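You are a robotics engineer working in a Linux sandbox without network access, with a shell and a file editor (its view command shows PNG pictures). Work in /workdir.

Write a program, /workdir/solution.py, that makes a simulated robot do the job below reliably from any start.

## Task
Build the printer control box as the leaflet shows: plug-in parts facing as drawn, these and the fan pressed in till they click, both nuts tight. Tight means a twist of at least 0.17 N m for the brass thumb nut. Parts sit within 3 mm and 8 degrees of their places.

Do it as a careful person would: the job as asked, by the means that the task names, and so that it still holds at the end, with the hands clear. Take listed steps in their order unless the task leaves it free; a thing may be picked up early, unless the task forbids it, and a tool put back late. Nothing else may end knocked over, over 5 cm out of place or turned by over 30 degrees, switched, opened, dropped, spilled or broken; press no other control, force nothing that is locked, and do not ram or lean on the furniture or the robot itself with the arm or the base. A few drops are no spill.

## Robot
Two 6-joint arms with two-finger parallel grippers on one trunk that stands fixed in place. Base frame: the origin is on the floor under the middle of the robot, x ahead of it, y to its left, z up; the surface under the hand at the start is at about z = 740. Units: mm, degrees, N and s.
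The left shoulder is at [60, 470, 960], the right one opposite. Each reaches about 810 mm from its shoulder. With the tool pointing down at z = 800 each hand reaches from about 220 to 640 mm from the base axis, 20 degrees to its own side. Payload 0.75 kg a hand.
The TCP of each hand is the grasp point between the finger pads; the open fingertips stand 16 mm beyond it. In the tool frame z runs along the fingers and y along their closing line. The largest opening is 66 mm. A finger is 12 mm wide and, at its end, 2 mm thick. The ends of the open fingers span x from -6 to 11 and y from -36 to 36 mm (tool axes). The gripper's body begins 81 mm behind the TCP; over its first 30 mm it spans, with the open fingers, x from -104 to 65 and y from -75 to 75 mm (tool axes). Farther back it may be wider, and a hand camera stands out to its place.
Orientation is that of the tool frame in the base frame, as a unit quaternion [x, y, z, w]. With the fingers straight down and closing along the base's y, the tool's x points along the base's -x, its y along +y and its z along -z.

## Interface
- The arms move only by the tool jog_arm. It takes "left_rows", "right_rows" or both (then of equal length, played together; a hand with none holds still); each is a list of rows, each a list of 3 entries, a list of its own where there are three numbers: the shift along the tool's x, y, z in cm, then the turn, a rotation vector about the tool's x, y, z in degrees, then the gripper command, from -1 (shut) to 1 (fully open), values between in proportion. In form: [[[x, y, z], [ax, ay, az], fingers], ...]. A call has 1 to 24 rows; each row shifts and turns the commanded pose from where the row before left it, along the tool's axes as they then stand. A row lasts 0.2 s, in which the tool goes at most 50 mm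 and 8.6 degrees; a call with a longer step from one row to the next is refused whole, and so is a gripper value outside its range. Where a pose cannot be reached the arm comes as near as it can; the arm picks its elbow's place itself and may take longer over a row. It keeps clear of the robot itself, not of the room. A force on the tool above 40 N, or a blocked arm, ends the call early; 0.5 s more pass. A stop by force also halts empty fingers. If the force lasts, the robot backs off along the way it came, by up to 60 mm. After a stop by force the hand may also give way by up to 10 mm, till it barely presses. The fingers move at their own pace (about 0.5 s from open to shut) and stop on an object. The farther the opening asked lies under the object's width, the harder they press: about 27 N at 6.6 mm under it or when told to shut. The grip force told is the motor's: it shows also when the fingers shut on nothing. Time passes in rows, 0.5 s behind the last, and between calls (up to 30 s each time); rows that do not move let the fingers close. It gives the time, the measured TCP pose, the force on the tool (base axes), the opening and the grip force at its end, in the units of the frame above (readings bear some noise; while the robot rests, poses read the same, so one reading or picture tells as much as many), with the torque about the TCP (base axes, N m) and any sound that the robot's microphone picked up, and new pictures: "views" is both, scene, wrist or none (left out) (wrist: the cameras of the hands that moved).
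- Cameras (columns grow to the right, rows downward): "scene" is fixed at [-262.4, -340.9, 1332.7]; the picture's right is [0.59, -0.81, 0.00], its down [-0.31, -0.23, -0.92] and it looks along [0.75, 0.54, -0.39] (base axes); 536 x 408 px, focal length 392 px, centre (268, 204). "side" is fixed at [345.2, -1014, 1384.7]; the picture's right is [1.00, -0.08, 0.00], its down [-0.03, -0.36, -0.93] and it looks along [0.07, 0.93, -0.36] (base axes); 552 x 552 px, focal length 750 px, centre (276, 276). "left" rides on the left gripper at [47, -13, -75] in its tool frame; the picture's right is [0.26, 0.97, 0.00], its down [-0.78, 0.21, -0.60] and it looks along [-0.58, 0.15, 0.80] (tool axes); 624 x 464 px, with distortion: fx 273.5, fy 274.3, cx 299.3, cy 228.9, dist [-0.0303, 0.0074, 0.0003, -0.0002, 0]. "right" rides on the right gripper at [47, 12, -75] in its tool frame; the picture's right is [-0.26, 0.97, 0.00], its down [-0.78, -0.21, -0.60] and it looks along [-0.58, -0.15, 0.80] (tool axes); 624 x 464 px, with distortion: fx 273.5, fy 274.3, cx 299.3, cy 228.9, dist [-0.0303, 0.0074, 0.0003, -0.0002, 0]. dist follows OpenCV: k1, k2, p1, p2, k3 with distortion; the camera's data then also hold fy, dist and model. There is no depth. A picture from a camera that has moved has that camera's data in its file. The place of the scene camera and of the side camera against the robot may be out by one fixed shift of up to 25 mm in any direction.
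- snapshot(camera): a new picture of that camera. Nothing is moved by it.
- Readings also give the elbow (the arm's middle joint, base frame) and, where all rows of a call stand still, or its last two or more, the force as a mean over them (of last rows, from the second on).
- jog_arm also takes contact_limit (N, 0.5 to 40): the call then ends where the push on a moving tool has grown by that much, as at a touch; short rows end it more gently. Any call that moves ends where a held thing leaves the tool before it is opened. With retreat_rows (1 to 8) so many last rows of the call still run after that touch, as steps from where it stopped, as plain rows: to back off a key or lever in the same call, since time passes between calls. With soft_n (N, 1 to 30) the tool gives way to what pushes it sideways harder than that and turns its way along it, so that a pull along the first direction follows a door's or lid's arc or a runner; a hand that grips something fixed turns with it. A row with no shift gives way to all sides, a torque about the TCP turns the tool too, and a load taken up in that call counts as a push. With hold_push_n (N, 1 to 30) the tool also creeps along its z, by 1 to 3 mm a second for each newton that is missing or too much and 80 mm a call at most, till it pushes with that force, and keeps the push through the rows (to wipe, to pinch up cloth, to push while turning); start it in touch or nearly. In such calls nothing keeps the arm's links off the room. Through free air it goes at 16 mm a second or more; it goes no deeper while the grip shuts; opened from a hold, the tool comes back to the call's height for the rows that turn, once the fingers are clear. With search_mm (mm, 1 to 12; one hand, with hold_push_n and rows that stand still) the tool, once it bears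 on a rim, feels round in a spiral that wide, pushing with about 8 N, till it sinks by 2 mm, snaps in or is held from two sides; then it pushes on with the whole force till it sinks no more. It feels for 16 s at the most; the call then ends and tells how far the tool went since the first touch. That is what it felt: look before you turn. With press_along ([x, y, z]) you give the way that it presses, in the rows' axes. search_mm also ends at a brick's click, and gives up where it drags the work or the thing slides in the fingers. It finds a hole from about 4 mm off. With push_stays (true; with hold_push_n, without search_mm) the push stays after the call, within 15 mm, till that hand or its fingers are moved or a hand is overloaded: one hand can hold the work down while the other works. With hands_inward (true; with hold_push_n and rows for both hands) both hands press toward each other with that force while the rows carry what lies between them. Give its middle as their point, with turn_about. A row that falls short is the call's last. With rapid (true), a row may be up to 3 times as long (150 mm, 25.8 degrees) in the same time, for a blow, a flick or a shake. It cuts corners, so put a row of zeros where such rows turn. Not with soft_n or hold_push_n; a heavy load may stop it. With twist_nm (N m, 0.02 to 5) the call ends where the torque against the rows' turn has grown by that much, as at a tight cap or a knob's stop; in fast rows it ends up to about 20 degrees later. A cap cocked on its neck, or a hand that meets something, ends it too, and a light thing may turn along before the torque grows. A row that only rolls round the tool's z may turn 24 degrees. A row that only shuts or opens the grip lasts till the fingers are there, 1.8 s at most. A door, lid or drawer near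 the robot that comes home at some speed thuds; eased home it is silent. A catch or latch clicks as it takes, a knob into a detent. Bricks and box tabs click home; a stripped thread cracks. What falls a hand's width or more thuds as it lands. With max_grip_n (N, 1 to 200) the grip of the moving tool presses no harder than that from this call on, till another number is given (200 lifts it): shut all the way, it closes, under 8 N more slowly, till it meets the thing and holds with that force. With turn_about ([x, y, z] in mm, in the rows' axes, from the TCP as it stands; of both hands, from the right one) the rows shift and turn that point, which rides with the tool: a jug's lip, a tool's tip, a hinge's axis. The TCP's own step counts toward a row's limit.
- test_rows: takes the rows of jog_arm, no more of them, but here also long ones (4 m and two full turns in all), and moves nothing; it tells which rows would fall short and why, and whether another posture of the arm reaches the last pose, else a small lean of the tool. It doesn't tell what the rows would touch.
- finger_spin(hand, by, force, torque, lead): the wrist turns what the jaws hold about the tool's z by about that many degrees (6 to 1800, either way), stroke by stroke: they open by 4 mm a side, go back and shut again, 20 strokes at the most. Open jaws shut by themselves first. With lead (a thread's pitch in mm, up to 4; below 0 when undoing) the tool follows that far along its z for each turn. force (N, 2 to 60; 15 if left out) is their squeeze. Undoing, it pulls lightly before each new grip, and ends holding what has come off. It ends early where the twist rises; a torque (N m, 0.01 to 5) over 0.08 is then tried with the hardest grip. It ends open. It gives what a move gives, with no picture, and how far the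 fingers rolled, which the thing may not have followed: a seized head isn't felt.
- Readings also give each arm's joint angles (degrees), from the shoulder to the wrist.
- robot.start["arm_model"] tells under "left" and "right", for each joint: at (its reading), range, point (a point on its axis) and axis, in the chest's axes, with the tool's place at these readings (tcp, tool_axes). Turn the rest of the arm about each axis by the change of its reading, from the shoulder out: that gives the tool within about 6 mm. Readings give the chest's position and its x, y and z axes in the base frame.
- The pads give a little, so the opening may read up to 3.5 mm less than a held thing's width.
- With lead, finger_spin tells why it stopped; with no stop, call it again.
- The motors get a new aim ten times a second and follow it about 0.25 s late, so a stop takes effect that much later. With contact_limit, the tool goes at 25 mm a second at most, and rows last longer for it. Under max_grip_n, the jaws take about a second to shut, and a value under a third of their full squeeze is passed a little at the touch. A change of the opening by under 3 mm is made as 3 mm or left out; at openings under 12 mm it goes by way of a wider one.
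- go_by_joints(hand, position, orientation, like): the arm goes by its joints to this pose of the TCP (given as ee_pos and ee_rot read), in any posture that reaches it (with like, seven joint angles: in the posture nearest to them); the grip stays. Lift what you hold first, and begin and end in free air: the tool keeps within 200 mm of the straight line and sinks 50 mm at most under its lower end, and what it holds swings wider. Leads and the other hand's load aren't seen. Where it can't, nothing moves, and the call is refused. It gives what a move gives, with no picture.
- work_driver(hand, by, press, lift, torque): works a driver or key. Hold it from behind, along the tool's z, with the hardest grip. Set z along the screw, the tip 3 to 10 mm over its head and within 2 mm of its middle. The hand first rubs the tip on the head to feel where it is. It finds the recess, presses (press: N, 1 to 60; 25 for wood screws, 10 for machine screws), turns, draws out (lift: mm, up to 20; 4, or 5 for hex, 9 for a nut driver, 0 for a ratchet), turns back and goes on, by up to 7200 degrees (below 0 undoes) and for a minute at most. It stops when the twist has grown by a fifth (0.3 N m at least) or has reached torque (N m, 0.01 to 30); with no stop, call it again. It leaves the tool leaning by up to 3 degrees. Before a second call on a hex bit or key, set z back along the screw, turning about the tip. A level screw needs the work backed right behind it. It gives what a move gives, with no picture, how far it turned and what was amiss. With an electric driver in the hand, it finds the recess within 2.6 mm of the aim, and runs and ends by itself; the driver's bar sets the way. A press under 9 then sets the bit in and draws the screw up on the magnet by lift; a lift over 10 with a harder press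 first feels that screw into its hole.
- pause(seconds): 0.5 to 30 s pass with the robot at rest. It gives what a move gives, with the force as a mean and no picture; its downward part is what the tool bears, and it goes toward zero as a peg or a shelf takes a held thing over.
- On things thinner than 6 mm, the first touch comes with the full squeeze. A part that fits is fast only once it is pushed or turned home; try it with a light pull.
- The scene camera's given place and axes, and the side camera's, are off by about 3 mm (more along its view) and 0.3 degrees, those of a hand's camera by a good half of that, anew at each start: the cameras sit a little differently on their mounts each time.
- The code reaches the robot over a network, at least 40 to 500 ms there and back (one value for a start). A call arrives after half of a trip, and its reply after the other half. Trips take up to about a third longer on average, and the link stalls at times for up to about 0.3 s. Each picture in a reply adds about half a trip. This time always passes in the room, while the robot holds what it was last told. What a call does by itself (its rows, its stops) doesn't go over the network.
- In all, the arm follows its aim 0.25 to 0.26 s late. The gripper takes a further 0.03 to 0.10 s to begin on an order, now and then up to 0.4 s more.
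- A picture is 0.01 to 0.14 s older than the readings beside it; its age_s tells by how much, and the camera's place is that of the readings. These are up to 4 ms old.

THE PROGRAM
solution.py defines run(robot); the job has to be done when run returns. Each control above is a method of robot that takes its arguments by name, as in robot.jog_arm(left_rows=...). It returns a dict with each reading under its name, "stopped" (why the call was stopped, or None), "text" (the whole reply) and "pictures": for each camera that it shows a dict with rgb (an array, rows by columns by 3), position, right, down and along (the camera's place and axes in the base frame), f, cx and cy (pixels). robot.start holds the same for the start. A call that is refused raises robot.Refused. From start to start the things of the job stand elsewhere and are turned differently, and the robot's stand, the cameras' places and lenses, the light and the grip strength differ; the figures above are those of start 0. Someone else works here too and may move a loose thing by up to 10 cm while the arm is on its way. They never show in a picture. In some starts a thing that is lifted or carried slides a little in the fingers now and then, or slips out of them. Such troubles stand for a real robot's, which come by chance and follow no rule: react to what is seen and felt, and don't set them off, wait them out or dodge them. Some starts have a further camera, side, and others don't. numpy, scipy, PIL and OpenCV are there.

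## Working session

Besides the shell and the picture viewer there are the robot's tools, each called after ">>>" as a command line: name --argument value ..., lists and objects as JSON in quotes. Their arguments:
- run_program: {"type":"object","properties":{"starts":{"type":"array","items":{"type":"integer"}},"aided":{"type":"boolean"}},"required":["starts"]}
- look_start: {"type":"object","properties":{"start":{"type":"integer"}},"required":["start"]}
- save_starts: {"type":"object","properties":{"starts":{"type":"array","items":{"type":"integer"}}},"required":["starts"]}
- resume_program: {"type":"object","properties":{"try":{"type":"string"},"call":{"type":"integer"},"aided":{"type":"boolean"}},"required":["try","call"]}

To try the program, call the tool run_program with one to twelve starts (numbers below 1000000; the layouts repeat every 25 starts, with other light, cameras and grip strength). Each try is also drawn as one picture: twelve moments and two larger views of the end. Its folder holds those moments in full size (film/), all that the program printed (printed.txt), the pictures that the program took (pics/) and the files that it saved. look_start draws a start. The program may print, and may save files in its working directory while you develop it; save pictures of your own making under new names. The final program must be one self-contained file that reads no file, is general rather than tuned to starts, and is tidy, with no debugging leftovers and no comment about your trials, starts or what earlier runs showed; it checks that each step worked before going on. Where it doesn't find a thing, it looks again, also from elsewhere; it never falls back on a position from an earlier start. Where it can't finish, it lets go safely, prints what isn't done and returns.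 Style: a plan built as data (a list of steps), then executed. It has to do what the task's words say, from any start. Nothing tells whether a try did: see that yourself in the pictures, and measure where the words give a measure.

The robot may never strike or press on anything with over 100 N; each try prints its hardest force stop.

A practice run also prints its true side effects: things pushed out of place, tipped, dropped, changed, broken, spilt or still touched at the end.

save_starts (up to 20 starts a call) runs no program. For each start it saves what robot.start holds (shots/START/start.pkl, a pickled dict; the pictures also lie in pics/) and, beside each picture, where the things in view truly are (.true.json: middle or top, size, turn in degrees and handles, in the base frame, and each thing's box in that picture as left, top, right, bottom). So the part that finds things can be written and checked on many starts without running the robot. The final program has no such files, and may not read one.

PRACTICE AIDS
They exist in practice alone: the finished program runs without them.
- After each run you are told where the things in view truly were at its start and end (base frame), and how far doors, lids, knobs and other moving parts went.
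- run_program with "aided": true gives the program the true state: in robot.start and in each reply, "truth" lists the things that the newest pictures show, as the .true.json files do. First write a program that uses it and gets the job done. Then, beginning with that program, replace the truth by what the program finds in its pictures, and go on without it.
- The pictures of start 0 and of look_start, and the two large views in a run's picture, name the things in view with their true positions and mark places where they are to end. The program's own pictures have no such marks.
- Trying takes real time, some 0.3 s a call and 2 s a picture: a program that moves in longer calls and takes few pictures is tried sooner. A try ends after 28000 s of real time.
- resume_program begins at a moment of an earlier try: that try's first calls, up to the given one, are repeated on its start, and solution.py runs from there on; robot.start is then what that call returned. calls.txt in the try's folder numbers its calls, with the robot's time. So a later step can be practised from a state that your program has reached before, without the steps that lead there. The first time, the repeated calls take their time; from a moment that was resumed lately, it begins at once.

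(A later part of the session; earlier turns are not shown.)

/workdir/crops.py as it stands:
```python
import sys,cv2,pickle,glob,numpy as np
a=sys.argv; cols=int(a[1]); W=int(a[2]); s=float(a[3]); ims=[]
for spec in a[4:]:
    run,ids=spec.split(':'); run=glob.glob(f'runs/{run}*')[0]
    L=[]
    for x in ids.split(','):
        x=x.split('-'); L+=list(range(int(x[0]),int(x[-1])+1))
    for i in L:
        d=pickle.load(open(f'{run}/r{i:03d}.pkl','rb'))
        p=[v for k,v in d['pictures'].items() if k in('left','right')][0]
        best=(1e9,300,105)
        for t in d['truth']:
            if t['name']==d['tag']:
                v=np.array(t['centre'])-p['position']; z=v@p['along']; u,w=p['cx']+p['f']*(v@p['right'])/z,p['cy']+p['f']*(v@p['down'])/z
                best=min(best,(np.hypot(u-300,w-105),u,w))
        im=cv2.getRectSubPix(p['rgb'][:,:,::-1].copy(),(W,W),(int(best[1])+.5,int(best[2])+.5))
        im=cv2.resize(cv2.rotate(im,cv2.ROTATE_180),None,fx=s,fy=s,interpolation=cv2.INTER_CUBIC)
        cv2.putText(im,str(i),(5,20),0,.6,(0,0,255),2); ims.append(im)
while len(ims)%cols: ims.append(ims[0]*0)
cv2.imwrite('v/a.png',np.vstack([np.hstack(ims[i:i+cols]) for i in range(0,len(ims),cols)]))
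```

```bash
cd /workdir; mkdir -p src; cat > src/a_geom.py <<'E'
"""Builds the printer control box with two soft arms, steered by the hand cameras.

Lengths are in mm, angles in degrees, and poses are 4 x 4 matrices.
"""
import itertools

import cv2
import numpy as np
from scipy.spatial import ConvexHull, cKDTree
from scipy.spatial.transform import Rotation

# ---------------------------------------------------------------- geometry

UP = np.array([0.0, 0.0, 1.0])


def pose(position=(0, 0, 0), rotation=None):
    T = np.eye(4)
    T[:3, 3] = position
    if rotation is not None:
        T[:3, :3] = rotation
    return T


def shift(x=0.0, y=0.0, z=0.0):
    return pose((x, y, z))


def turn(x=0.0, y=0.0, z=0.0):
    """The pose that is turned by this rotation vector."""
    return pose(rotation=cv2.Rodrigues(np.radians([x, y, z]))[0])


def rotvec(T):
    return Rotation.from_matrix(T[:3, :3]).as_rotvec(degrees=True)


def inverse(T):
    return pose(-T[:3, :3].T @ T[:3, 3], T[:3, :3].T)


def carry(T, points):
    """Points given in the frame T, in the frame that T is given in."""
    return np.asarray(points, float) @ T[:3, :3].T + T[:3, 3]


def nudge(T, twist):
    """T shifted by twist[:3] and turned about its own origin by twist[3:], in the outer axes."""
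    return pose(T[:3, 3] + twist[:3], (turn(*twist[3:]) @ T)[:3, :3])


def gap(A, B):
    """The twist that nudges A to B."""
    return np.r_[B[:3, 3] - A[:3, 3], rotvec(B[:3, :3] @ A[:3, :3].T)]


def unit(v):
    return v / np.maximum(np.linalg.norm(v, axis=-1, keepdims=True), 1e-9)


def norm(v):
    return np.linalg.norm(v, axis=-1)


def angle(u, v):
    return np.degrees(np.arccos(np.clip(unit(u) @ unit(v), -1, 1)))


def heading(v):
    return np.degrees(np.arctan2(v[1], v[0]))


def wrap(degrees):
    return (degrees + 180) % 360 - 180


# ---------------------------------------------------------------- kinematics

ELBOW_OFFSET, UPPER_ARM, FOREARM, HAND = 59.55, 300.0, 300.0, 199.7


class Chain:
    """One arm: waist, shoulder, elbow, forearm roll, wrist pitch, wrist roll."""

    def __init__(self, shoulder, sense):
        self.shoulder, self.sense = shoulder, sense

    def frames(self, q):
        """The frame of each joint, and last that of the tool."""
        s = self.sense
        links = [pose(self.shoulder) @ turn(z=s * q[0]), turn(y=q[1]),
                 shift(ELBOW_OFFSET, 0, UPPER_ARM) @ turn(y=q[2]),
                 shift(z=FOREARM) @ turn(z=s * q[3]), turn(y=q[4]), turn(z=s * q[5]), shift(z=HAND)]
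        return list(itertools.accumulate(links, np.matmul))

    def forward(self, q):
        return self.frames(q)[-1]

    def jacobian(self, q, point=(0, 0, 0)):
        """Shift (mm) of a point of the tool and turn (degrees) for one degree of each joint."""
        frames = self.frames(q)
        axes = np.array([F[:3, 1] if j in (1, 2, 4) else self.sense * F[:3, 2]
                         for j, F in enumerate(frames[:6])])
        levers = carry(frames[-1], point) - np.array([F[:3, 3] for F in frames[:6]])
        return np.c_[np.radians(np.cross(axes, levers)), axes].T

    def solve(self, T):
        """Joint angles for one pose or a stack of poses, elbow up and wrist bent down."""
        R = T[..., :3, :3]
        wrist = T[..., :3, 3] - HAND * R[..., 2] - self.shoulder
        upper, crook = np.hypot(ELBOW_OFFSET, UPPER_ARM), np.arctan2(ELBOW_OFFSET, UPPER_ARM)
        waist = np.arctan2(wrist[..., 1], wrist[..., 0])
        bend = np.arccos(np.clip((norm(wrist) ** 2 - upper ** 2 - FOREARM ** 2)
                                 / (2 * upper * FOREARM), -1, 1))
        lift = (np.arctan2(norm(wrist[..., :2]), wrist[..., 2])
                - np.arctan2(FOREARM * np.sin(bend), upper + FOREARM * np.cos(bend)))
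        cw, sw = np.cos(waist)[..., None], np.sin(waist)[..., None]
        cf, sf = np.cos(lift + bend)[..., None], np.sin(lift + bend)[..., None]
        outward = cw * R[..., 0, :] + sw * R[..., 1, :]
        x = cf * outward - sf * R[..., 2, :]
        y = cw * R[..., 1, :] - sw * R[..., 0, :]
        z = sf * outward + cf * R[..., 2, :]
        s = self.sense
        return np.degrees(np.stack([
            s * waist, lift - crook, bend + crook, s * np.arctan2(y[..., 2], x[..., 2]),
            np.arccos(np.clip(z[..., 2], -1, 1)), s * np.arctan2(z[..., 1], -z[..., 0])], axis=-1))
E
cat > exp/lib1.py <<'E'
import pickle
np.set_printoptions(suppress=True,linewidth=200,precision=2)
LOG=open('log.txt','w')
def log(*a): print(*a,file=LOG,flush=True)
class A1:
    n=0
    def __init__(s,robot,h):
        s.r=robot; s.h=h; s.ch=Chain(np.array([60,470 if h=='left' else -470,960.]),-1 if h=='left' else 1)
        s.last=robot.start; s.cmd=s.q(); s.g=1; s.hist=[]
    def q(s): return np.array(s.last[s.h+'_joint angles'])[[0,1,3,4,5,6]]
    def play(s,Q,tag='',**k):
        rows=[];T=s.ch.forward(s.cmd)
        for q in Q:
            U=s.ch.forward(q); D=inverse(T)@U; T=U
            rows.append([(D[:3,3]/10).tolist(),rotvec(D).tolist(),s.g])
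        s.cmd=np.array(Q[-1],float)
        while rows:
            kk=dict(k)
            if len(rows)>24: kk.pop('views',None)
            s.last=s.r.jog_arm(**{s.h+'_rows':rows[:24]},**kk); rows=rows[24:]
            ex=[l for l in s.last['text'].split('\n') if not l.startswith(('left_','right_','time','chest')) and 'joints allow' not in l and 'stops so far' not in l]
            if ex: log('  !!',ex)
            if s.last['stopped']: s.cmd=s.q(); break
        s.hist.append((tag,s.cmd.copy(),{k:v for k,v in s.last.items() if k not in('pictures','text','truth')}))
        if s.last.get('pictures'):
            pickle.dump(dict(s.last,tag=tag,cmd=s.cmd),open(f'r{A1.n:03d}.pkl','wb')); log('saved',A1.n,tag); A1.n+=1
    def go(s,q,still=0,**k):
        if np.shape(q)==(4,4): q=s.ch.solve(q)
        d=q-s.cmd; n=int(np.ceil(max(1,np.abs(d).sum()/8,np.abs(d[:3]).max()/3)))
        s.play([s.cmd+d*i/n for i in range(1,n+1)]+[q]*(still or (2 if 'views' in k else 0)),**k)
    def grip(s,mm,**k): s.g=mm/33-1; s.play([s.cmd]*2,**k); log('grip',s.last[s.h+'_opening'],s.last[s.h+'_finger_force'])
    def aim(s,c,d,yaw,lean,zmin=812,**k):
        p=s.r.start['pictures'][s.h]; T0=s.ch.forward(np.array(s.r.start[s.h+'_joint angles'])[[0,1,3,4,5,6]])
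        C=inverse(T0)@pose(p['position'],np.array([p['right'],p['down'],p['along']]).T)
        az=heading(np.array(c)-s.ch.shoulder)
        for ex in range(0,40,3):
            T=pose(c)@turn(z=az)@turn(y=lean-ex)@turn(z=yaw)@turn(y=180)@pose(-carry(C,unit(np.array([0,-.45,1]))*d))
            T[2,3]=max(T[2,3],zmin)
            if s.ch.solve(T)[2]>30: break
        U=s.ch.forward(s.cmd)
        if norm(U[:2,3]-T[:2,3])>60: U[2,3]=max(U[2,3],860); s.go(U); U=T.copy(); U[2,3]=860; s.go(U)
        s.go(T,views='wrist',**k)
E
cat > exp/e4.py <<'E'
def run(robot):
    L=A1(robot,'left'); R=A1(robot,'right')
    A=pickle.load(open('/workdir/truth0.pkl','rb'))
    key=robot.start['truth'][0]['centre']
    T=[v for v in A.values() if any(t['centre']==key for t in v)][0]
    L.go(shift(300,400,950)@turn(y=180))
    for t in T:
        n=t['name']
        if n in('case hood',): V=[(-90,0,170),(-45,-10,190),(0,-22,190),(45,-10,190),(90,0,170),(150,-15,190)]
        elif n=='hood board' or t['centre'][1]>50: continue
        else: V=[(-150,-10,125),(-70,0,125),(0,-20,125),(70,0,125),(150,-10,125)]
        for yaw,lean,d in V: R.aim(t['centre'],d,yaw,lean,zmin=830 if n=='case hood' else 812,tag=n)
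    R.go(shift(z=80)@R.ch.forward(R.cmd)); R.go(shift(300,-300,950)@turn(y=180))
    L.g=-1
    q0=L.ch.solve(shift(330,100,860)@turn(y=180))
    L.go(q0,still=3)
    for j in range(6):
        st=[.25,.8,.5,.4,.4,.4][j]
        for k in(2,3,4,4,3,2,1,0,-1,-2,-3,-4,-4,-3,-2,-1,0):
            q=q0.copy(); q[j]+=k*st; L.play([q]*3,tag=f'j{j}')
    pickle.dump(L.hist,open('hist.pkl','wb'))
    for z in (800,780,770,760,750,740,730,720,700,680,660):
        L.go(shift(330,100,z)@turn(y=180),still=3,tag='push',views='wrist')
        if L.last['stopped']: break
    L.go(q0)
    pickle.dump(L.hist,open('hist.pkl','wb'))
E
cat src/a_geom.py exp/lib1.py exp/e4.py > solution.py; cd /tmp; python3 - <<'E'
exec(open('/workdir/solution.py').read())
for s in(1,-1):
    c=Chain(np.array([60,470,960.]),s); q=np.array([20,30,70,-25,60,100.]); print(c.solve(c.forward(q)), gap(c.forward(q),c.forward(q+[0,0,0,.1,0,0]))*10, c.jacobian(q)[:,3])
E
```

```text
[ 20.  30.  70. -25.  60. 100.] [-1.14  2.5  -1.25  0.93  0.34 -0.17] [-1.14  2.49 -1.26  0.93  0.34 -0.17]
[ 20.  30.  70. -25.  60. 100.] [-1.14 -2.5  -1.25 -0.93  0.34  0.17] [-1.14 -2.49 -1.26 -0.93  0.34  0.17]
```

>>> run_program --starts '[1,6]' --aided true

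```text
start 1: the program ran to its end; ended at 328 s after 163 calls; force stops 1, the hardest at 43 N; side effects: none; picture: runs/006_start1/film.png
truly, at the start (base frame, mm): main board middle [548.0, 258.0, 766.0], turned -95.0 degrees; case hood middle [528.0, -155.0, 769.0], turned -85.0 degrees; motor driver middle [507.0, 378.0, 756.0], turned -113.0 degrees; motor driver middle [369.0, 386.0, 751.0], turned -178.0 degrees; motor driver middle [385.0, 327.0, 756.0], turned -135.0 degrees; motor driver middle [364.0, 218.0, 750.0], turned -163.0 degrees; red blade fuse middle [462.0, 246.0, 751.0], turned -147.0 degrees; green terminal plug middle [423.0, -99.0, 758.0], turned -89.0 degrees; orange terminal plug middle [480.0, -283.0, 754.0], turned 79.0 degrees; radio module middle [417.0, 213.0, 762.0], turned -90.0 degrees; case fan middle [425.0, -197.0, 758.0], turned -89.0 degrees; brass thumb nut middle [425.0, -252.0, 755.0], turned -89.0 degrees; brass thumb nut middle [527.0, -280.0, 755.0], turned 3.0 degrees; module board middle [478.0, 315.0, 748.0], turned -90.0 degrees; control case middle [508.0, 60.0, 769.0], turned -90.0 degrees; hood board middle [491.0, -193.0, 747.0], turned -89.0 degrees
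truly, at the end (base frame, mm): main board middle [548.0, 258.0, 766.0], turned -95.0 degrees; case hood middle [527.0, -144.0, 769.0], turned -85.0 degrees; motor driver middle [369.0, 386.0, 751.0], turned -178.0 degrees; motor driver middle [385.0, 327.0, 756.0], turned -135.0 degrees; motor driver middle [364.0, 218.0, 750.0], turned -163.0 degrees; blue blade fuse middle [453.0, 419.0, 751.0], turned -146.0 degrees; orange terminal plug middle [480.0, -283.0, 754.0], turned 79.0 degrees; case fan middle [425.0, -197.0, 758.0], turned -89.0 degrees; brass thumb nut middle [425.0, -252.0, 755.0], turned -89.0 degrees; brass thumb nut middle [527.0, -280.0, 755.0], turned 3.0 degrees; control case middle [508.0, 60.0, 769.0], turned -90.0 degrees; module board middle [478.0, 315.0, 748.0], turned -90.0 degrees; hood board middle [491.0, -193.0, 747.0], turned -89.0 degrees; control box leaflet middle [756.0, 8.0, 873.0], turned -87.0 degrees

start 6: the program ran to its end; ended at 375 s after 163 calls; force stops 1, the hardest at 49 N; side effects: none; picture: runs/006_start6/film.png
truly, at the start (base frame, mm): main board middle [589.0, 350.0, 767.0], turned -97.0 degrees; case hood middle [564.0, -145.0, 769.0], turned -90.0 degrees; motor driver middle [550.0, 241.0, 751.0], turned -96.0 degrees; motor driver middle [448.0, 342.0, 756.0], turned -177.0 degrees; motor driver middle [451.0, 253.0, 756.0], turned -124.0 degrees; motor driver middle [496.0, 459.0, 756.0], turned -11.0 degrees; red blade fuse middle [509.0, 316.0, 751.0], turned 12.0 degrees; blue blade fuse middle [504.0, 369.0, 751.0], turned 2.0 degrees; green terminal plug middle [438.0, -9.0, 746.0], turned 0.0 degrees; orange terminal plug middle [433.0, -53.0, 754.0], turned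 -144.0 degrees; radio module middle [481.0, 271.0, 762.0], turned -87.0 degrees; case fan middle [462.0, -148.0, 758.0], turned -90.0 degrees; brass thumb nut middle [415.0, -211.0, 752.0], turned -86.0 degrees; brass thumb nut middle [462.0, -249.0, 755.0], turned -90.0 degrees; module board middle [537.0, 375.0, 748.0], turned -87.0 degrees; control case middle [558.0, 110.0, 769.0], turned -90.0 degrees
truly, at the end (base frame, mm): main board middle [589.0, 350.0, 767.0], turned -97.0 degrees; case hood middle [564.0, -145.0, 769.0], turned -90.0 degrees; motor driver middle [550.0, 241.0, 751.0], turned -96.0 degrees; motor driver middle [448.0, 342.0, 756.0], turned -177.0 degrees; motor driver middle [451.0, 253.0, 756.0], turned -124.0 degrees; motor driver middle [496.0, 459.0, 756.0], turned -11.0 degrees; red blade fuse middle [509.0, 316.0, 751.0], turned 12.0 degrees; blue blade fuse middle [504.0, 369.0, 751.0], turned 2.0 degrees; green terminal plug middle [438.0, -9.0, 746.0], turned 0.0 degrees; orange terminal plug middle [433.0, -53.0, 754.0], turned -144.0 degrees; case fan middle [462.0, -148.0, 758.0], turned -90.0 degrees; brass thumb nut middle [415.0, -211.0, 752.0], turned -86.0 degrees; brass thumb nut middle [462.0, -249.0, 755.0], turned -90.0 degrees; control case middle [558.0, 110.0, 769.0], turned -90.0 degrees; hood board middle [528.0, -145.0, 747.0], turned -90.0 degrees; module board middle [537.0, 375.0, 748.0], turned -87.0 degrees
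```

```bash
cd /workdir; grep '!!' runs/006*/log.txt; cd /tmp; python3 - <<'E'
exec(open('/workdir/solution.py').read())
ch=Chain(np.array([60,470,960.]),-1)
for s in(1,6):
    H=pickle.load(open(f'/workdir/runs/006_start{s}/hist.pkl','rb'))
    def tq(r):
        q=np.array(r['left_joint angles'])[[0,1,3,4,5,6]]; J=ch.jacobian(q); J[:3]*=57.3/1000
        return q,J.T@np.r_[r['left_wrist_force'],r['left_ft_torque']]
    for j in range(6):
        E=[];T=[]
        for tag,c,r in H:
            if tag==f'j{j}':
                q,t=tq(r); E.append(c[j]-q[j]); T.append(t[j])
        a,b=np.polyfit(E,T,1)
        print(s,j,'K',round(-a,2),'zero',round(-b/a,2),'res',np.std(T-a*np.array(E)-b).round(2),np.round(E,1))
    for tag,c,r in H:
        if tag=='push': q,t=tq(r); print(round(ch.forward(c)[2,3]),r['left_ee_pos'],r['left_wrist_force'],np.round(c-q,1),np.round(-t,1))
E
```

```text
runs/006_start1/log.txt:  !! ['stopped in row 4 (left hand): the force on the tool passed its limit at 43 N (the readings are from after the stop); the commanded pose is now the measured one']
runs/006_start6/log.txt:  !! ['stopped in row 3 (left hand): the force on the tool passed its limit at 49 N (the readings are from after the stop); the commanded pose is now the measured one']
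1 0 K 0.38 zero -0.04 res 0.23 [ 0.2  0.1  0.1  0.1 -0.2 -0.3 -0.1 -0.1 -0.1 -0.  -0.2 -0.  -0.   0.2  0.1  0.   0.2]
1 1 K 0.6 zero 0.01 res 0.4 [ 0.8  0.4  0.4  0.4 -0.4 -1.2 -1.8 -1.9 -1.9 -1.9 -1.7 -1.7 -1.7 -0.8  0.   0.6  0.3]
1 2 K 3.64 zero 0.4 res 1.09 [ 0.5  0.3  0.8  0.7  0.2 -0.  -0.4 -0.6 -0.5 -0.3 -0.   0.1  0.1  0.4  0.6  0.7  0.7]
1 3 K 0.05 zero 0.22 res 0.08 [ 0.5  0.5  0.6  0.6  0.2 -0.  -0.  -0.   0.3 -0.1  0.3  0.1  0.1  0.5  0.3  0.6  0.4]
1 4 K 0.68 zero 0.07 res 0.41 [-0.1  0.3  0.4  0.4 -0.1  0.1 -0.3 -0.4 -0.3 -0.4 -0.5 -0.2 -0.2  0.3  0.2 -0.2  0.2]
1 5 K 0.09 zero -0.23 res 0.02 [ 0.5  0.3  0.1  0.1 -0.3 -0.7 -0.3 -0.2 -0.2 -0.1 -0.5 -0.5 -0.3  0.1  0.4  0.2  0.6]
800 [334.9, 96.2, 805.3] [2.6, -1.3, 2.8] [ 0.1  0.1  1.1  0.4 -0.5 -0.1] [ 0.6  1.5  1.5  0.1  0.4 -0. ]
780 [335.3, 96.1, 786.4] [2.2, -1.2, 2.9] [ 0.1  0.2  1.2  0.4 -0.6 -0.1] [0.5 1.6 1.4 0.1 0.3 0. ]
770 [335.0, 96.4, 776.0] [1.8, -2.0, 2.8] [ 0.1  0.3  1.   0.4 -0.5 -0.1] [ 0.2  1.6  1.6 -0.   0.4 -0. ]
760 [334.9, 96.8, 766.7] [1.6, -1.5, 2.5] [ 0.1  0.5  0.7  0.4 -0.4 -0.1] [0.2 1.4 1.3 0.  0.3 0. ]
750 [334.0, 97.8, 755.9] [-0.1, 0.3, 3.1] [ 0.1  0.5  0.7  0.4 -0.5 -0.1] [ 0.1  1.2  0.4 -0.  -0.2 -0. ]
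740 [334.4, 97.4, 753.3] [-2.7, 3.5, 19.8] [ 0.1  1.5  0.5  0.5 -1.2 -0.2] [-0.   7.9  2.4 -0.  -1.1 -0. ]
754 [334.2, 97.4, 753.2] [-0.3, 0.4, 7.0] [0. 0. 0. 0. 0. 0.] [ 0.   3.2  1.4  0.  -0.1 -0. ]
6 0 K 1.0 zero -0.09 res 0.21 [ 0.1  0.1 -0.  -0.  -0.3 -0.2 -0.3 -0.2 -0.1 -0.1 -0.2 -0.2 -0.1  0.1  0.1  0.  -0. ]
6 1 K 0.64 zero -0.33 res 0.54 [ 0.3  0.4  0.2  0.2 -0.7 -1.4 -2.1 -2.1 -2.1 -2.2 -2.3 -2.1 -2.  -1.2 -0.4  0.4  0.4]
6 2 K 3.86 zero 0.26 res 0.73 [ 0.5  0.3  0.4  0.3 -0.2 -0.5 -0.3 -0.3 -0.3 -0.2 -0.1 -0.4 -0.3  0.2  0.7  0.7  0.6]
6 3 K 0.36 zero 0.48 res 0.09 [ 0.4  0.4  0.5  0.5  0.1  0.3  0.5  0.1  0.3 -0.1  0.1  0.3  0.3  0.4  0.4  0.5  0.6]
6 4 K 0.97 zero -0.05 res 0.36 [ 0.4  0.3 -0.2 -0.2 -0.3 -0.3 -0.4 -0.5 -0.4 -0.5 -0.8 -0.3 -0.3  0.1  0.1  0.1  0.1]
6 5 K 0.06 zero -0.09 res 0.02 [ 0.2  0.1 -0.1 -0.1 -0.5 -0.1 -0.4 -0.2 -0.6 -0.4 -0.8 -0.1 -0.1 -0.1  0.3  0.2 -0. ]
800 [332.8, 98.1, 805.0] [0.8, 0.3, 2.5] [-0.   0.3  0.6  0.5 -0.5 -0.1] [ 0.4  1.   0.5  0.1 -0.1 -0. ]
780 [333.4, 97.2, 784.8] [1.1, -0.7, 2.8] [-0.   0.2  0.9  0.5 -0.5 -0.1] [0.2 1.3 0.9 0.1 0.  0. ]
770 [333.5, 97.0, 775.4] [0.7, -0.5, 3.3] [-0.   0.3  0.8  0.5 -0.5 -0.1] [0.1 1.5 1.  0.  0.  0. ]
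760 [333.6, 97.1, 764.3] [1.0, -0.5, 2.9] [-0.   0.2  0.7  0.5 -0.4 -0.1] [ 0.2  1.4  0.9  0.1  0.  -0. ]
750 [333.3, 97.4, 756.4] [0.3, 0.2, 10.6] [-0.   0.5  0.7  0.6 -0.6 -0.1] [ 0.2  4.7  2.2  0.  -0.2 -0. ]
740 [333.5, 97.3, 756.3] [-5.8, 8.3, 27.5] [-0.   1.8  0.5  0.6 -1.7 -0.1] [ 0.1 10.   1.6 -0.  -2.6  0.1]
757 [333.9, 97.6, 756.4] [0.7, -0.5, 0.2] [0. 0. 0. 0. 0. 0.] [0.1 0.1 0.2 0.1 0.  0. ]
```

```bash
cd /tmp; python3 - <<'E'
exec(open('/workdir/solution.py').read())
ch=Chain(np.array([60,470,960.]),-1)
img=np.full((720,1500,3),255,np.uint8)
for row,s in enumerate((1,6)):
    H=pickle.load(open(f'/workdir/runs/006_start{s}/hist.pkl','rb'))
    def tq(r):
        q=np.array(r['left_joint angles'])[[0,1,3,4,5,6]]; J=ch.jacobian(q); J[:3]*=57.3/1000
        return q,-J.T@np.r_[r['left_wrist_force'],r['left_ft_torque']]
    for j in (1,2,4):
        print(s,j,'dq',np.array([tq(r)[0][j] for tag,c,r in H if tag==f'j{j}']))
        print('    tq',np.array([tq(r)[1][j] for tag,c,r in H if tag==f'j{j}']).round(1))
    if s==6:
        for tag,c,r in H:
            if tag=='j0': print(r['time'],(c-tq(r)[0]).round(1),tq(r)[1].round(1),(ch.forward(tq(r)[0])[:3,3]-r['left_ee_pos']).round(1),r['left_ee_pos'])
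E
```

```text
1 1 dq [28.4 29.6 30.4 30.4 30.4 30.4 30.2 29.5 28.7 27.9 26.9 26.1 26.1 26.  26.  26.2 27.3]
    tq [ 0.8  0.  -0.   0.  -0.2 -1.1 -1.1 -1.5 -1.3 -1.6 -0.6 -0.4 -0.5 -0.5  0.5  1.  -0.5]
1 2 dq [90.4 91.1 91.1 91.2 91.2 90.9 90.8 90.5 89.9 89.2 88.4 87.8 87.8 88.  88.3 88.7 89.2]
    tq [ 0.5  1.9  1.5  1.3 -2.5 -3.  -2.4 -2.6 -3.1 -2.1 -2.7 -3.2 -2.7  0.3  0.3  1.4  1.3]
1 4 dq [63.4 63.4 63.7 63.7 63.8 63.2 63.2 62.9 62.4 62.1 61.8 61.1 61.1 61.  61.5 62.3 62.3]
    tq [-0.4  0.2 -0.2 -0.  -0.6  0.3 -1.  -0.5  0.4 -0.2 -0.2  0.   0.2  1.1 -0.1 -0.5  0.2]
6 1 dq [28.9 29.6 30.6 30.6 30.7 30.6 30.5 29.7 28.9 28.2 27.5 26.5 26.4 26.4 26.4 26.4 27.2]
    tq [ 0.4  0.2 -0.7  0.2 -0.2 -0.4 -0.7 -1.3 -1.3 -1.3 -2.1 -0.7 -0.3 -0.7 -0.4  1.6  1. ]
6 2 dq [90.4 91.1 91.5 91.6 91.6 91.4 90.7 90.2 89.7 89.1 88.5 88.3 88.2 88.2 88.2 88.7 89.3]
    tq [ 1.5  0.2  0.9  0.9 -0.9 -2.4 -3.1 -2.8 -2.6 -3.1 -0.5 -3.1 -2.4 -1.5  0.7  0.8  1.4]
6 4 dq [62.9 63.4 64.3 64.3 64.  63.6 63.3 63.  62.5 62.2 62.1 61.2 61.2 61.2 61.6 62.  62.4]
    tq [ 1.   0.2 -0.6 -0.6 -0.6 -0.3 -0.7 -0.3  0.3 -0.5 -0.8  0.4  0.3  0.3 -0.  -0.1  0. ]
213.0 [ 0.1  0.5 -0.6  0.6  0.  -0.3] [ 0.1 -0.8 -2.3 -0.  -1.3 -0. ] [0.6 0.  0.5] [326.5, 101.4, 860.8]
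214.5 [ 0.1  0.5 -0.6  0.3  0.  -0. ] [ 0.1 -0.7 -2.8  0.  -1.6  0. ] [-0.  -0.   0.2] [325.1, 100.0, 861.0]
215.9 [-0.   0.4 -0.5  0.5  0.  -0.3] [ 0.3 -0.7 -2.8  0.  -1.7 -0. ] [-0.4 -0.1 -0.1] [323.6, 98.2, 861.0]
217.4 [-0.   0.3 -0.4  0.5  0.  -0.3] [ 0.3 -0.9 -2.8 -0.  -1.7 -0.1] [-0.2 -0.1 -0.5] [323.7, 97.9, 861.1]
218.9 [-0.3  0.3 -0.3  0.5  0.  -0.2] [-0.4 -0.4 -2.1 -0.2 -1.3 -0. ] [-0.2 -0.5 -0.1] [324.0, 97.8, 861.2]
220.3 [-0.2  0.3 -0.3  0.5  0.  -0.1] [-0.5 -1.1 -3.  -0.3 -1.6 -0. ] [-0.  -0.2 -0.2] [325.8, 98.9, 861.3]
221.8 [-0.3  0.3 -0.2  0.6  0.  -0.3] [ 0.1 -0.3 -2.1 -0.  -1.4 -0. ] [-0.  -0.3  0.1] [327.7, 99.6, 861.4]
223.2 [-0.2  0.3 -0.2  0.6  0.  -0.3] [-0.   0.1 -0.7 -0.1 -0.6 -0. ] [0.2 0.3 0.4] [329.4, 100.4, 861.1]
224.7 [-0.1  0.2 -0.2  0.3  0.1 -0.2] [-0.1  0.5 -0.6 -0.  -0.7  0. ] [-0.3  0.  -0.4] [331.8, 101.9, 861.1]
226.1 [-0.1  0.2 -0.2  0.3  0.1 -0. ] [-0.2  0.  -0.8 -0.  -0.7 -0. ] [-0.5  0.1 -0.3] [333.3, 102.8, 861.0]
227.5 [-0.2  0.2 -0.   0.3 -0.3 -0.1] [ 0.1 -1.2 -3.3 -0.  -1.8 -0. ] [-0.  -0.2  0.2] [334.0, 104.2, 861.4]
229.0 [-0.2  0.2  0.1  0.4 -0.4 -0.1] [-0.1 -0.1 -1.9 -0.1 -1.4  0. ] [-0.2 -0.1  0.5] [335.8, 105.1, 861.6]
230.4 [-0.1  0.1  0.1  0.4 -0.3 -0.1] [-0.  -0.3 -1.7 -0.1 -1.2 -0. ] [ 0.4  0.3 -0.3] [336.0, 105.0, 861.6]
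231.9 [ 0.1  0.1  0.1  0.4 -0.3 -0.1] [ 0.1 -0.1 -1.   0.  -0.8  0. ] [ 0.1  0.4 -0.3] [336.3, 104.9, 861.6]
233.4 [ 0.1  0.1  0.1  0.5 -0.2 -0.3] [ 0.1  0.6  0.2 -0.  -0.2 -0. ] [-0.1  0.4 -0.2] [335.0, 103.4, 861.5]
234.8 [ 0.   0.1  0.1  0.5 -0.2 -0.3] [ 0.1  0.6  0.2 -0.1 -0.3 -0.1] [-0.5 -0.1 -0.1] [333.5, 102.4, 861.4]
236.2 [-0.   0.1  0.1  0.5 -0.1 -0.3] [ 0.5  0.4 -0.1  0.1 -0.4 -0. ] [-0.4  0.   0.1] [331.7, 100.6, 861.2]
```

```bash
cd /workdir
cat > src/b_vision.py <<'E'


# ---------------------------------------------------------------- pictures and shapes

class Shape:
    """A thing made of convex solids, each given as (colour, corner points)."""

    def __init__(self, solids, spacing=1.0):
        self.solids = solids
        self.faces, normals, colours, edges = [], [], [], {}
        for number, (colour, corners) in enumerate(solids):
            for plane in np.unique(np.round(ConvexHull(corners).equations, 4) + 0.0, axis=0):
                ring = np.flatnonzero(np.abs(corners @ plane[:3] + plane[3]) < 0.02)
                spokes = corners[ring] - corners[ring].mean(0)
                ring = ring[np.argsort(np.arctan2(spokes @ np.cross(plane[:3], spokes[0]), spokes @ spokes[0]))]
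                for a, b in zip(ring, np.roll(ring, -1)):
                    edge = edges.setdefault((number, min(a, b), max(a, b)), [corners[a], corners[b]])
                    edge.append(len(self.faces))
                self.faces.append(corners[ring])
                normals.append(plane[:3])
                colours.append(colour)
        self.normals, self.colours = np.array(normals), np.array(colours)
        self.anchors = np.array([face[0] for face in self.faces])
        self.corners = np.concatenate(self.faces)
        self.starts = np.cumsum([0] + [len(face) for face in self.faces])
        points, tangents, sides = [], [], []
        for a, b, *pair in edges.values():
            count = int(round(norm(b - a) / spacing))
            for k in range(count):
                points.append(a + (b - a) * (k + 0.5) / count)
                tangents.append(unit(b - a))
                sides.append((pair[0], pair[-1]))
        self.points, self.tangents, self.sides = np.array(points), np.array(tangents), np.array(sides)


def box(colour, x, y, z):
    """A block from its three ranges; a single number is a width about zero."""
    spans = [(-s / 2, s / 2) if np.isscalar(s) else s for s in (x, y, z)]
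    return colour, np.array(list(itertools.product(*spans)), float)


def prism(colour, x, y, z, radius, sides=12):
    angles = 2 * np.pi * np.arange(sides) / sides
    return colour, np.array([(x + radius * np.cos(a), y + radius * np.sin(a), h) for a in angles for h in z])


def frame(colour, x, y, z, length, width, wall):
    """Four walls round a pocket of this length and width."""
    a, b = length / 2, width / 2
    return ([box(colour, sorted((x + s * a, x + s * (a + wall))), (y - b - wall, y + b + wall), z) for s in (-1, 1)]
            + [box(colour, (x - a, x + a), sorted((y + s * b, y + s * (b + wall))), z) for s in (-1, 1)])


class Lens:
    def __init__(self, picture):
        self.height, self.width = picture["rgb"].shape[:2]
        self.focal = np.array([picture["f"], picture.get("fy", picture["f"])])
        self.centre = np.array([picture["cx"], picture["cy"]])
        matrix = np.array([[self.focal[0], 0, self.centre[0]], [0, self.focal[1], self.centre[1]], [0, 0, 1]])
        self.maps = cv2.initUndistortRectifyMap(matrix, np.array(picture.get("dist", np.zeros(5)), float), None,
                                                matrix, (self.width, self.height), cv2.CV_32FC1)
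        self.rays = self.ray(np.dstack(np.meshgrid(np.arange(self.width), np.arange(self.height)))).astype(np.float32)

    def straighten(self, rgb):
        return cv2.remap(rgb, *self.maps, cv2.INTER_CUBIC, borderMode=cv2.BORDER_REPLICATE)

    def project(self, points):
        return points[..., :2] / np.maximum(points[..., 2:], 5.0) * self.focal + self.centre

    def ray(self, pixels):
        flat = (np.asarray(pixels) - self.centre) / self.focal
        return np.concatenate([flat, np.ones_like(flat[..., :1])], axis=-1)

    def render(self, shape, T):
        """Nearness (1 / depth) and face number (-1 for none) at each pixel; T is in the camera's frame."""
        nearness = np.zeros((self.height, self.width), np.float32)
        faces = np.full(nearness.shape, -1, np.int16)
        pixels = self.project(carry(T, shape.corners))
        normals = shape.normals @ T[:3, :3].T
        offsets = np.sum(normals * carry(T, shape.anchors), axis=1)
        low = np.maximum(np.floor(np.minimum.reduceat(pixels, shape.starts[:-1])), 0).astype(int)
        high = np.minimum(np.maximum.reduceat(pixels, shape.starts[:-1]) + 2, (self.width, self.height)).astype(int)
        for k in np.flatnonzero((offsets < -0.5) & (high > low).all(1)):
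            window = np.s_[low[k, 1]:high[k, 1], low[k, 0]:high[k, 0]]
            inside = np.zeros(faces[window].shape, np.uint8)
            ring = pixels[shape.starts[k]:shape.starts[k + 1]] - low[k]
            cv2.fillConvexPoly(inside, np.round(ring * 16).astype(np.int32), 1, shift=4)
            near = self.rays[window] @ (normals[k] / offsets[k]).astype(np.float32)
            front = (inside > 0) & (near > nearness[window])
            nearness[window][front] = near[front]
            faces[window][front] = k
        return nearness, faces
E
cat > exp/vt.py <<'E'
# offline tools
import pickle,glob,sys,time
np.set_printoptions(suppress=True,linewidth=200,precision=2)
def load(run,i):
    d=pickle.load(open(glob.glob(f'/workdir/runs/{run}*')[0]+f'/r{i:03d}.pkl','rb'))
    h=[k for k in d['pictures'] if k in('left','right')][0]; p=d['pictures'][h]
    d['h']=h; d['p']=p
    u,_,v=np.linalg.svd(np.array([p['right'],p['down'],p['along']]).T)
    d['C']=pose(p['position'],u@v); d['img']=LENS.straighten(p['rgb'])
    d['q']=np.array(d[h+'_joint angles'])[[0,1,3,4,5,6]]
    d['T']=pose(d[h+'_ee_pos'],Rotation.from_quat(d[h+'_ee_rot']).as_matrix())
    return d
LENS=Lens(pickle.load(open('/workdir/shots/0/start.pkl','rb'))['pictures']['left'])
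def samp(img,uv,mode=cv2.INTER_LINEAR):
    uv=uv.astype(np.float32); return cv2.remap(img,uv[...,0],uv[...,1],mode,borderMode=cv2.BORDER_REPLICATE)
def vis_edges(shape,T,mask=None):
    near,faces=LENS.render(shape,T)
    P=carry(T,shape.points); uv=LENS.project(P)
    N=shape.normals@T[:3,:3].T; fr=np.sum(N*carry(T,shape.anchors),1)<0
    ok=fr[shape.sides].any(1)&(uv>3).all(1)&(uv<[620,460]).all(1)
    t=LENS.project(P+0.1*shape.tangents@T[:3,:3].T)-uv; n=unit(t[:,::-1]*[1,-1])
    both=uv[:,None]+n[:,None]*np.array([-1.2,1.2])[:,None]
    nn=samp(near,both,cv2.INTER_NEAREST); ff=samp(faces,both,cv2.INTER_NEAREST)
    ok&=nn.min(1)<1/(P[:,2]-1.0)
    ok&=(ff[:,:,None]==shape.sides[:,None]).any((1,2))
    same=(ff>=0).all(1)&(shape.colours[ff[:,0]]==shape.colours[ff[:,1]])&(np.sum(shape.normals[ff[:,0]]*shape.normals[ff[:,1]],1)>.8)
    ok&=~same
    if mask is not None: ok&=samp(mask,uv[None],cv2.INTER_NEAREST)[0]==0
    return np.flatnonzero(ok),n[ok]
def seek(img,uv,n,reach):
    s=np.arange(-reach-1,reach+1.01,.5)
    pr=samp(img,uv[:,None]+n[:,None]*s[:,None])
    g=norm(pr[:,2:]-pr[:,:-2]); s=s[1:-1]
    pk=(g[:,1:-1]>=g[:,2:])&(g[:,1:-1]>g[:,:-2])
    sc=pk*np.minimum(g[:,1:-1],30)*np.exp(-.5*(s[1:-1]/reach)**2)
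    k=sc.argmax(1)+1; r=np.arange(len(k)); a,b,c=g[r,k-1],g[r,k],g[r,k+1]
    off=s[k]+.25*(a-c)/np.minimum(a-2*b+c,-1e-3)
    w=np.clip((b-3)/10,0,1)*(sc.max(1)>0)
    return uv+n*(off*(w>0))[:,None],w
def jac(P,n,c):
    g=n*LENS.focal/P[:,2:]; g=np.c_[g,-np.sum(g*P[:,:2],1)/P[:,2]]
    return np.c_[g,np.radians(np.cross(P-c,g))]
def efit(shape,T,img,sched=(12,8,5,3,2,2),mask=None):
    img=cv2.GaussianBlur(img.astype(np.float32),(0,0),.6)
    for reach in sched:
        I,n=vis_edges(shape,T,mask)
        if len(I)<10: return T,9,0
        tg,w=seek(img,LENS.project(carry(T,shape.points[I])),n,reach)
        for it in range(4):
            P=carry(T,shape.points[I]); r=np.sum((tg-LENS.project(P))*n,1); J=jac(P,n,T[:3,3])
            ww=w/(1+(r/(reach/(2+it)))**2)
            T=nudge(T,np.linalg.solve(J.T@(J*ww[:,None])+np.eye(6)*.05,J.T@(ww*r)))
    return T,np.median(np.abs(r[w>.3])),np.mean((np.abs(r)<.7)*w)
def draw(img,shape,T,s=2,mask=None,col=(255,255,0)):
    im=cv2.resize(img,None,fx=s,fy=s,interpolation=cv2.INTER_CUBIC)
    I,n=vis_edges(shape,T,mask)
    for u in LENS.project(carry(T,shape.points[I])): 
        x,y=np.round((u+.5)*s-.5).astype(int); im[y,x]=col
        if s>2: im[y-1:y+1,x-1:x+1]=col
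    return im
def rectify(img,T,w,h,z,s):
    X,Y=np.meshgrid((np.arange(w*s)+.5)/s-w/2,h/2-(np.arange(h*s)+.5)/s)
    return samp(img,LENS.project(carry(T,np.dstack([X,Y,X*0+z]))),cv2.INTER_CUBIC)
def grid(im,w,h,s,step=10):
    for x in range(-int(w/2//step)*step,int(w/2)+1,step):
        u=int((x+w/2)*s); im[::4,min(u,im.shape[1]-1)]=(255,255,255); cv2.putText(im,str(x),(u-8,10),0,.35,(255,0,0))
    for y in range(-int(h/2//step)*step,int(h/2)+1,step):
        v=int((h/2-y)*s); im[min(v,im.shape[0]-1),::4]=(255,255,255); cv2.putText(im,str(y),(0,v+4),0,.35,(255,0,0))
    return im
def show(ims,cols,name='a'):
    ims=list(ims)
    while len(ims)%cols: ims.append(ims[0]*0)
    cv2.imwrite(f'/workdir/v/{name}.png',np.vstack([np.hstack(ims[i:i+cols]) for i in range(0,len(ims),cols)])[:,:,::-1])
def truthT(d,name,dz=0):
    t=[t for t in d['truth'] if t['name']==name][0]
    return pose(t['centre'])@turn(z=t['yaw'])@shift(z=dz)
def fingermask(run,ids):
    m=np.max([load(run,i)['img'].max(2) for i in ids],0); v=np.median([load(run,i)['img'][:,:,0] for i in ids],0)
    return cv2.dilate((v<75).astype(np.uint8),np.ones((9,9),np.uint8))
E
cat > ld.py <<'E'
import glob
for _f in sorted(glob.glob('/workdir/src/*.py')): exec(compile(open(_f).read(),_f,'exec'))
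exec(open('/workdir/exp/vt.py').read())
E
python3 - <<'E'
exec(open('/workdir/ld.py').read())
B=Shape([box(0,140,100,(-1.6,0))],2)
m=fingermask('005_start6',range(7,35))
ims=[];R=[]
for i in range(7):
    d=load('005_start6',i); T=inverse(d['C'])@truthT(d,'main board',-9.4)
    f=d['img'].astype(np.float32); g=np.clip((f[:,:,1]-f[:,:,0])/(f[:,:,1]+f[:,:,0]+10)*600,-60,60)
    g=cv2.morphologyEx(g,cv2.MORPH_CLOSE,np.ones((21,21)))
    T1,_,_=efit(B,T,np.dstack([g,g,g]),(30,30,20,10),m)
    T1,r,f=efit(B,T1,d['img'],(3,2,2),m); print(i,r,f,gap(T,T1))
    R.append((d,T1))
a=np.median([rectify(d['img'],T,150,110,0,6) for d,T in R],0).astype(np.uint8)
b=np.median([rectify(d['img'],T,150,110,7,6) for d,T in R],0).astype(np.uint8)
show([grid(a,150,110,6),grid(b,150,110,6)],2)
E
```

```text
0 0.16620961821755526 0.9369126 [ 1.42 -0.85 -1.56  1.13  0.01 -0.71]
1 0.1259036847461622 0.8921512 [ 0.26  0.43  0.03  0.17 -0.2  -1.22]
2 0.11856058024510906 0.92399496 [ 0.73  0.99  0.07 -0.64  0.08 -0.88]
3 0.3078933061879477 0.6725722 [ 1.65  2.44  0.78 -0.81 -0.33 -0.94]
4 0.16704608684912334 0.90289235 [ 1.79  1.17  1.61 -1.08  1.02 -0.64]
5 0.1825672140168802 0.96157384 [ 3.37  1.9   1.   -0.17  0.74 -0.28]
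6 0.19882568391777566 0.9660031 [ 3.63  0.72  0.34  0.88  1.7  -0.14]
```

View /workdir/v/a.png

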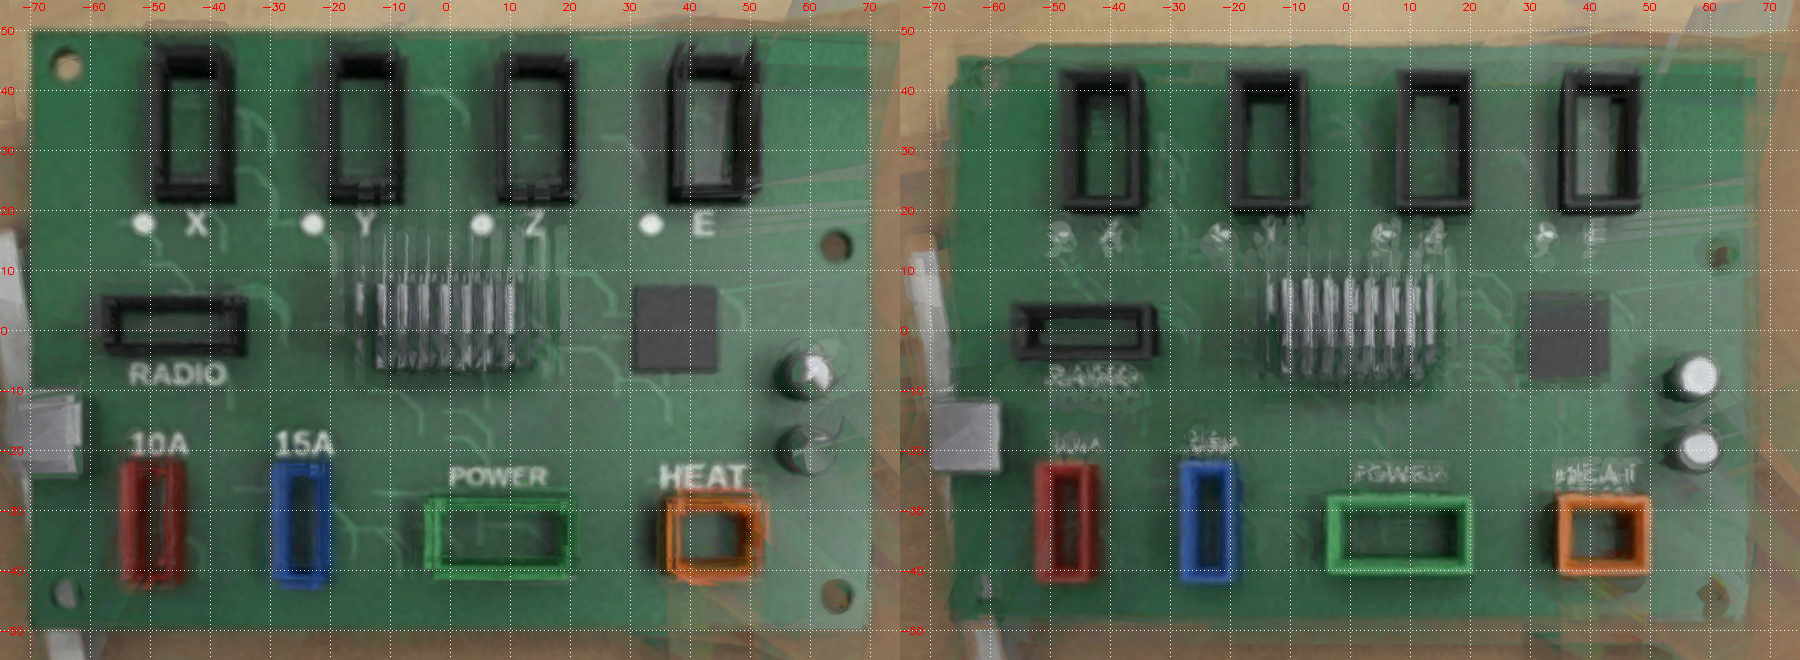

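```bash
cd /workdir; for r in runs/006*; do grep saved $r/log.txt | cut -d' ' -f2- | awk '{n=$1;$1="";if($0!=p)printf "%s:%s ",n,$0;p=$0}'; echo; done; python3 crops.py 8 110 2 006_start1:6-16,19,21,22,23 006_start6:6,7,9,11-15,17,21-27
```

```text
0: case hood 6: green terminal plug 11: orange terminal plug 16: case fan 21: brass thumb nut 31: push 
0: case hood 6: green terminal plug 11: orange terminal plug 16: case fan 21: brass thumb nut 31: push 
```

View /workdir/v/a.png

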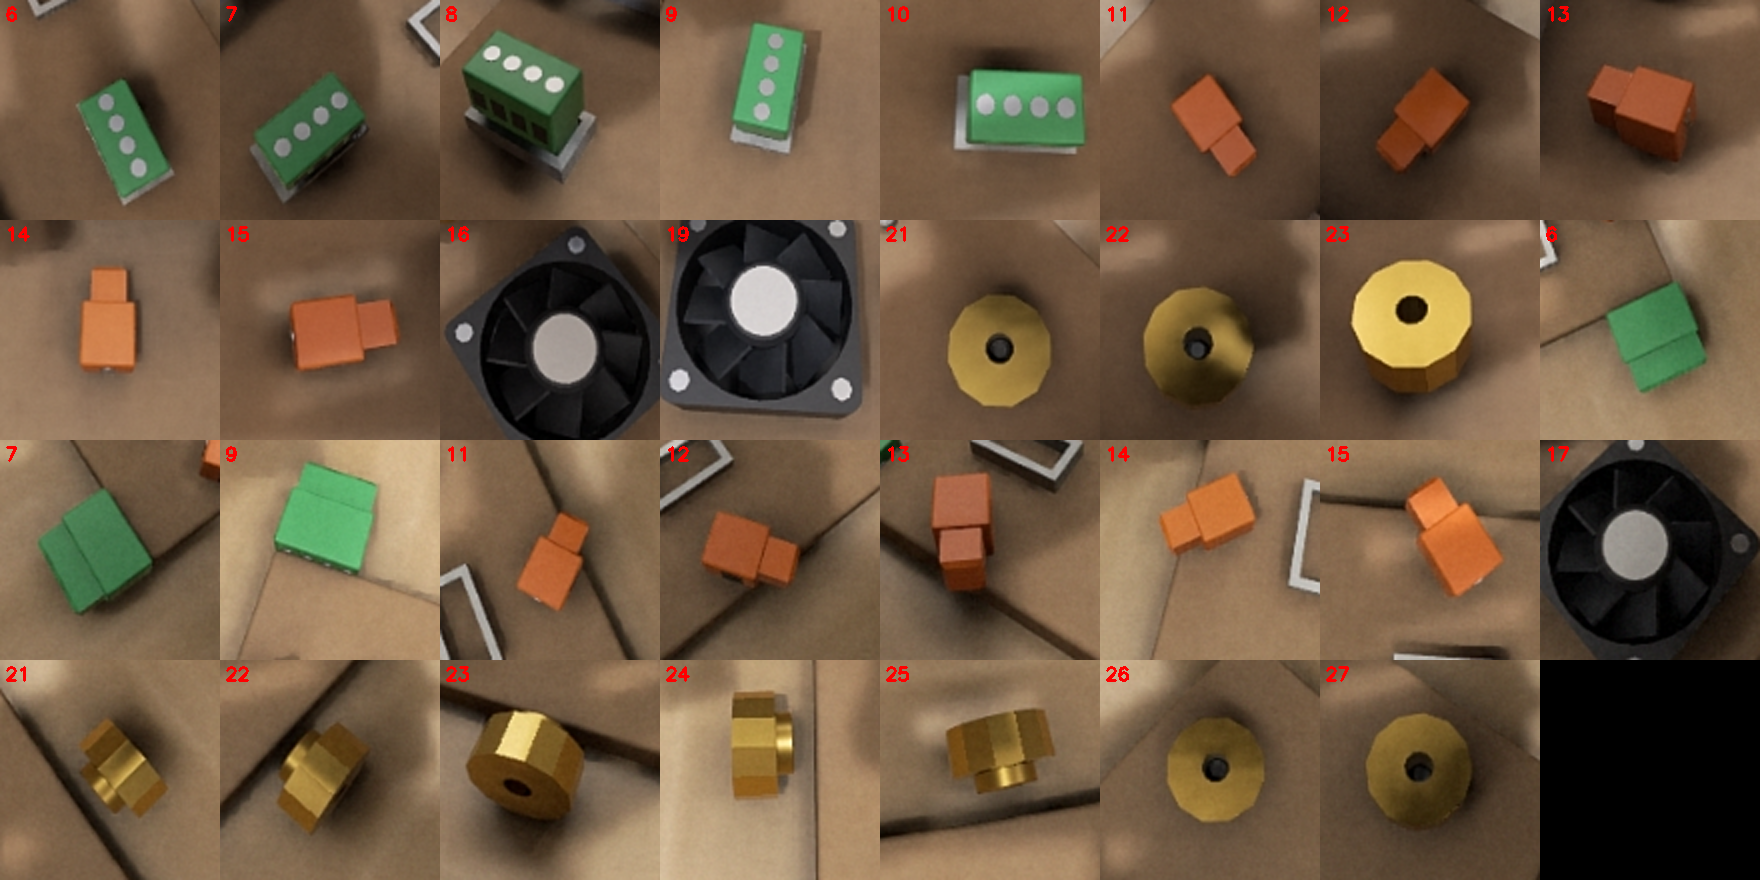

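```bash
cd /workdir
python3 - <<'E'
exec(open('/workdir/ld.py').read())
ims=[cv2.rotate(load(r,i)['img'][:260,60:560],cv2.ROTATE_180) for r,i in[('005_start1',33),('005_start1',36),('005_start1',38),('005_start6',38),('006_start6',2),('006_start6',4),('005_start1',31),('005_start6',35),('006_start1',18)]]
show(ims,3)
E
```

```text
(no output)
```

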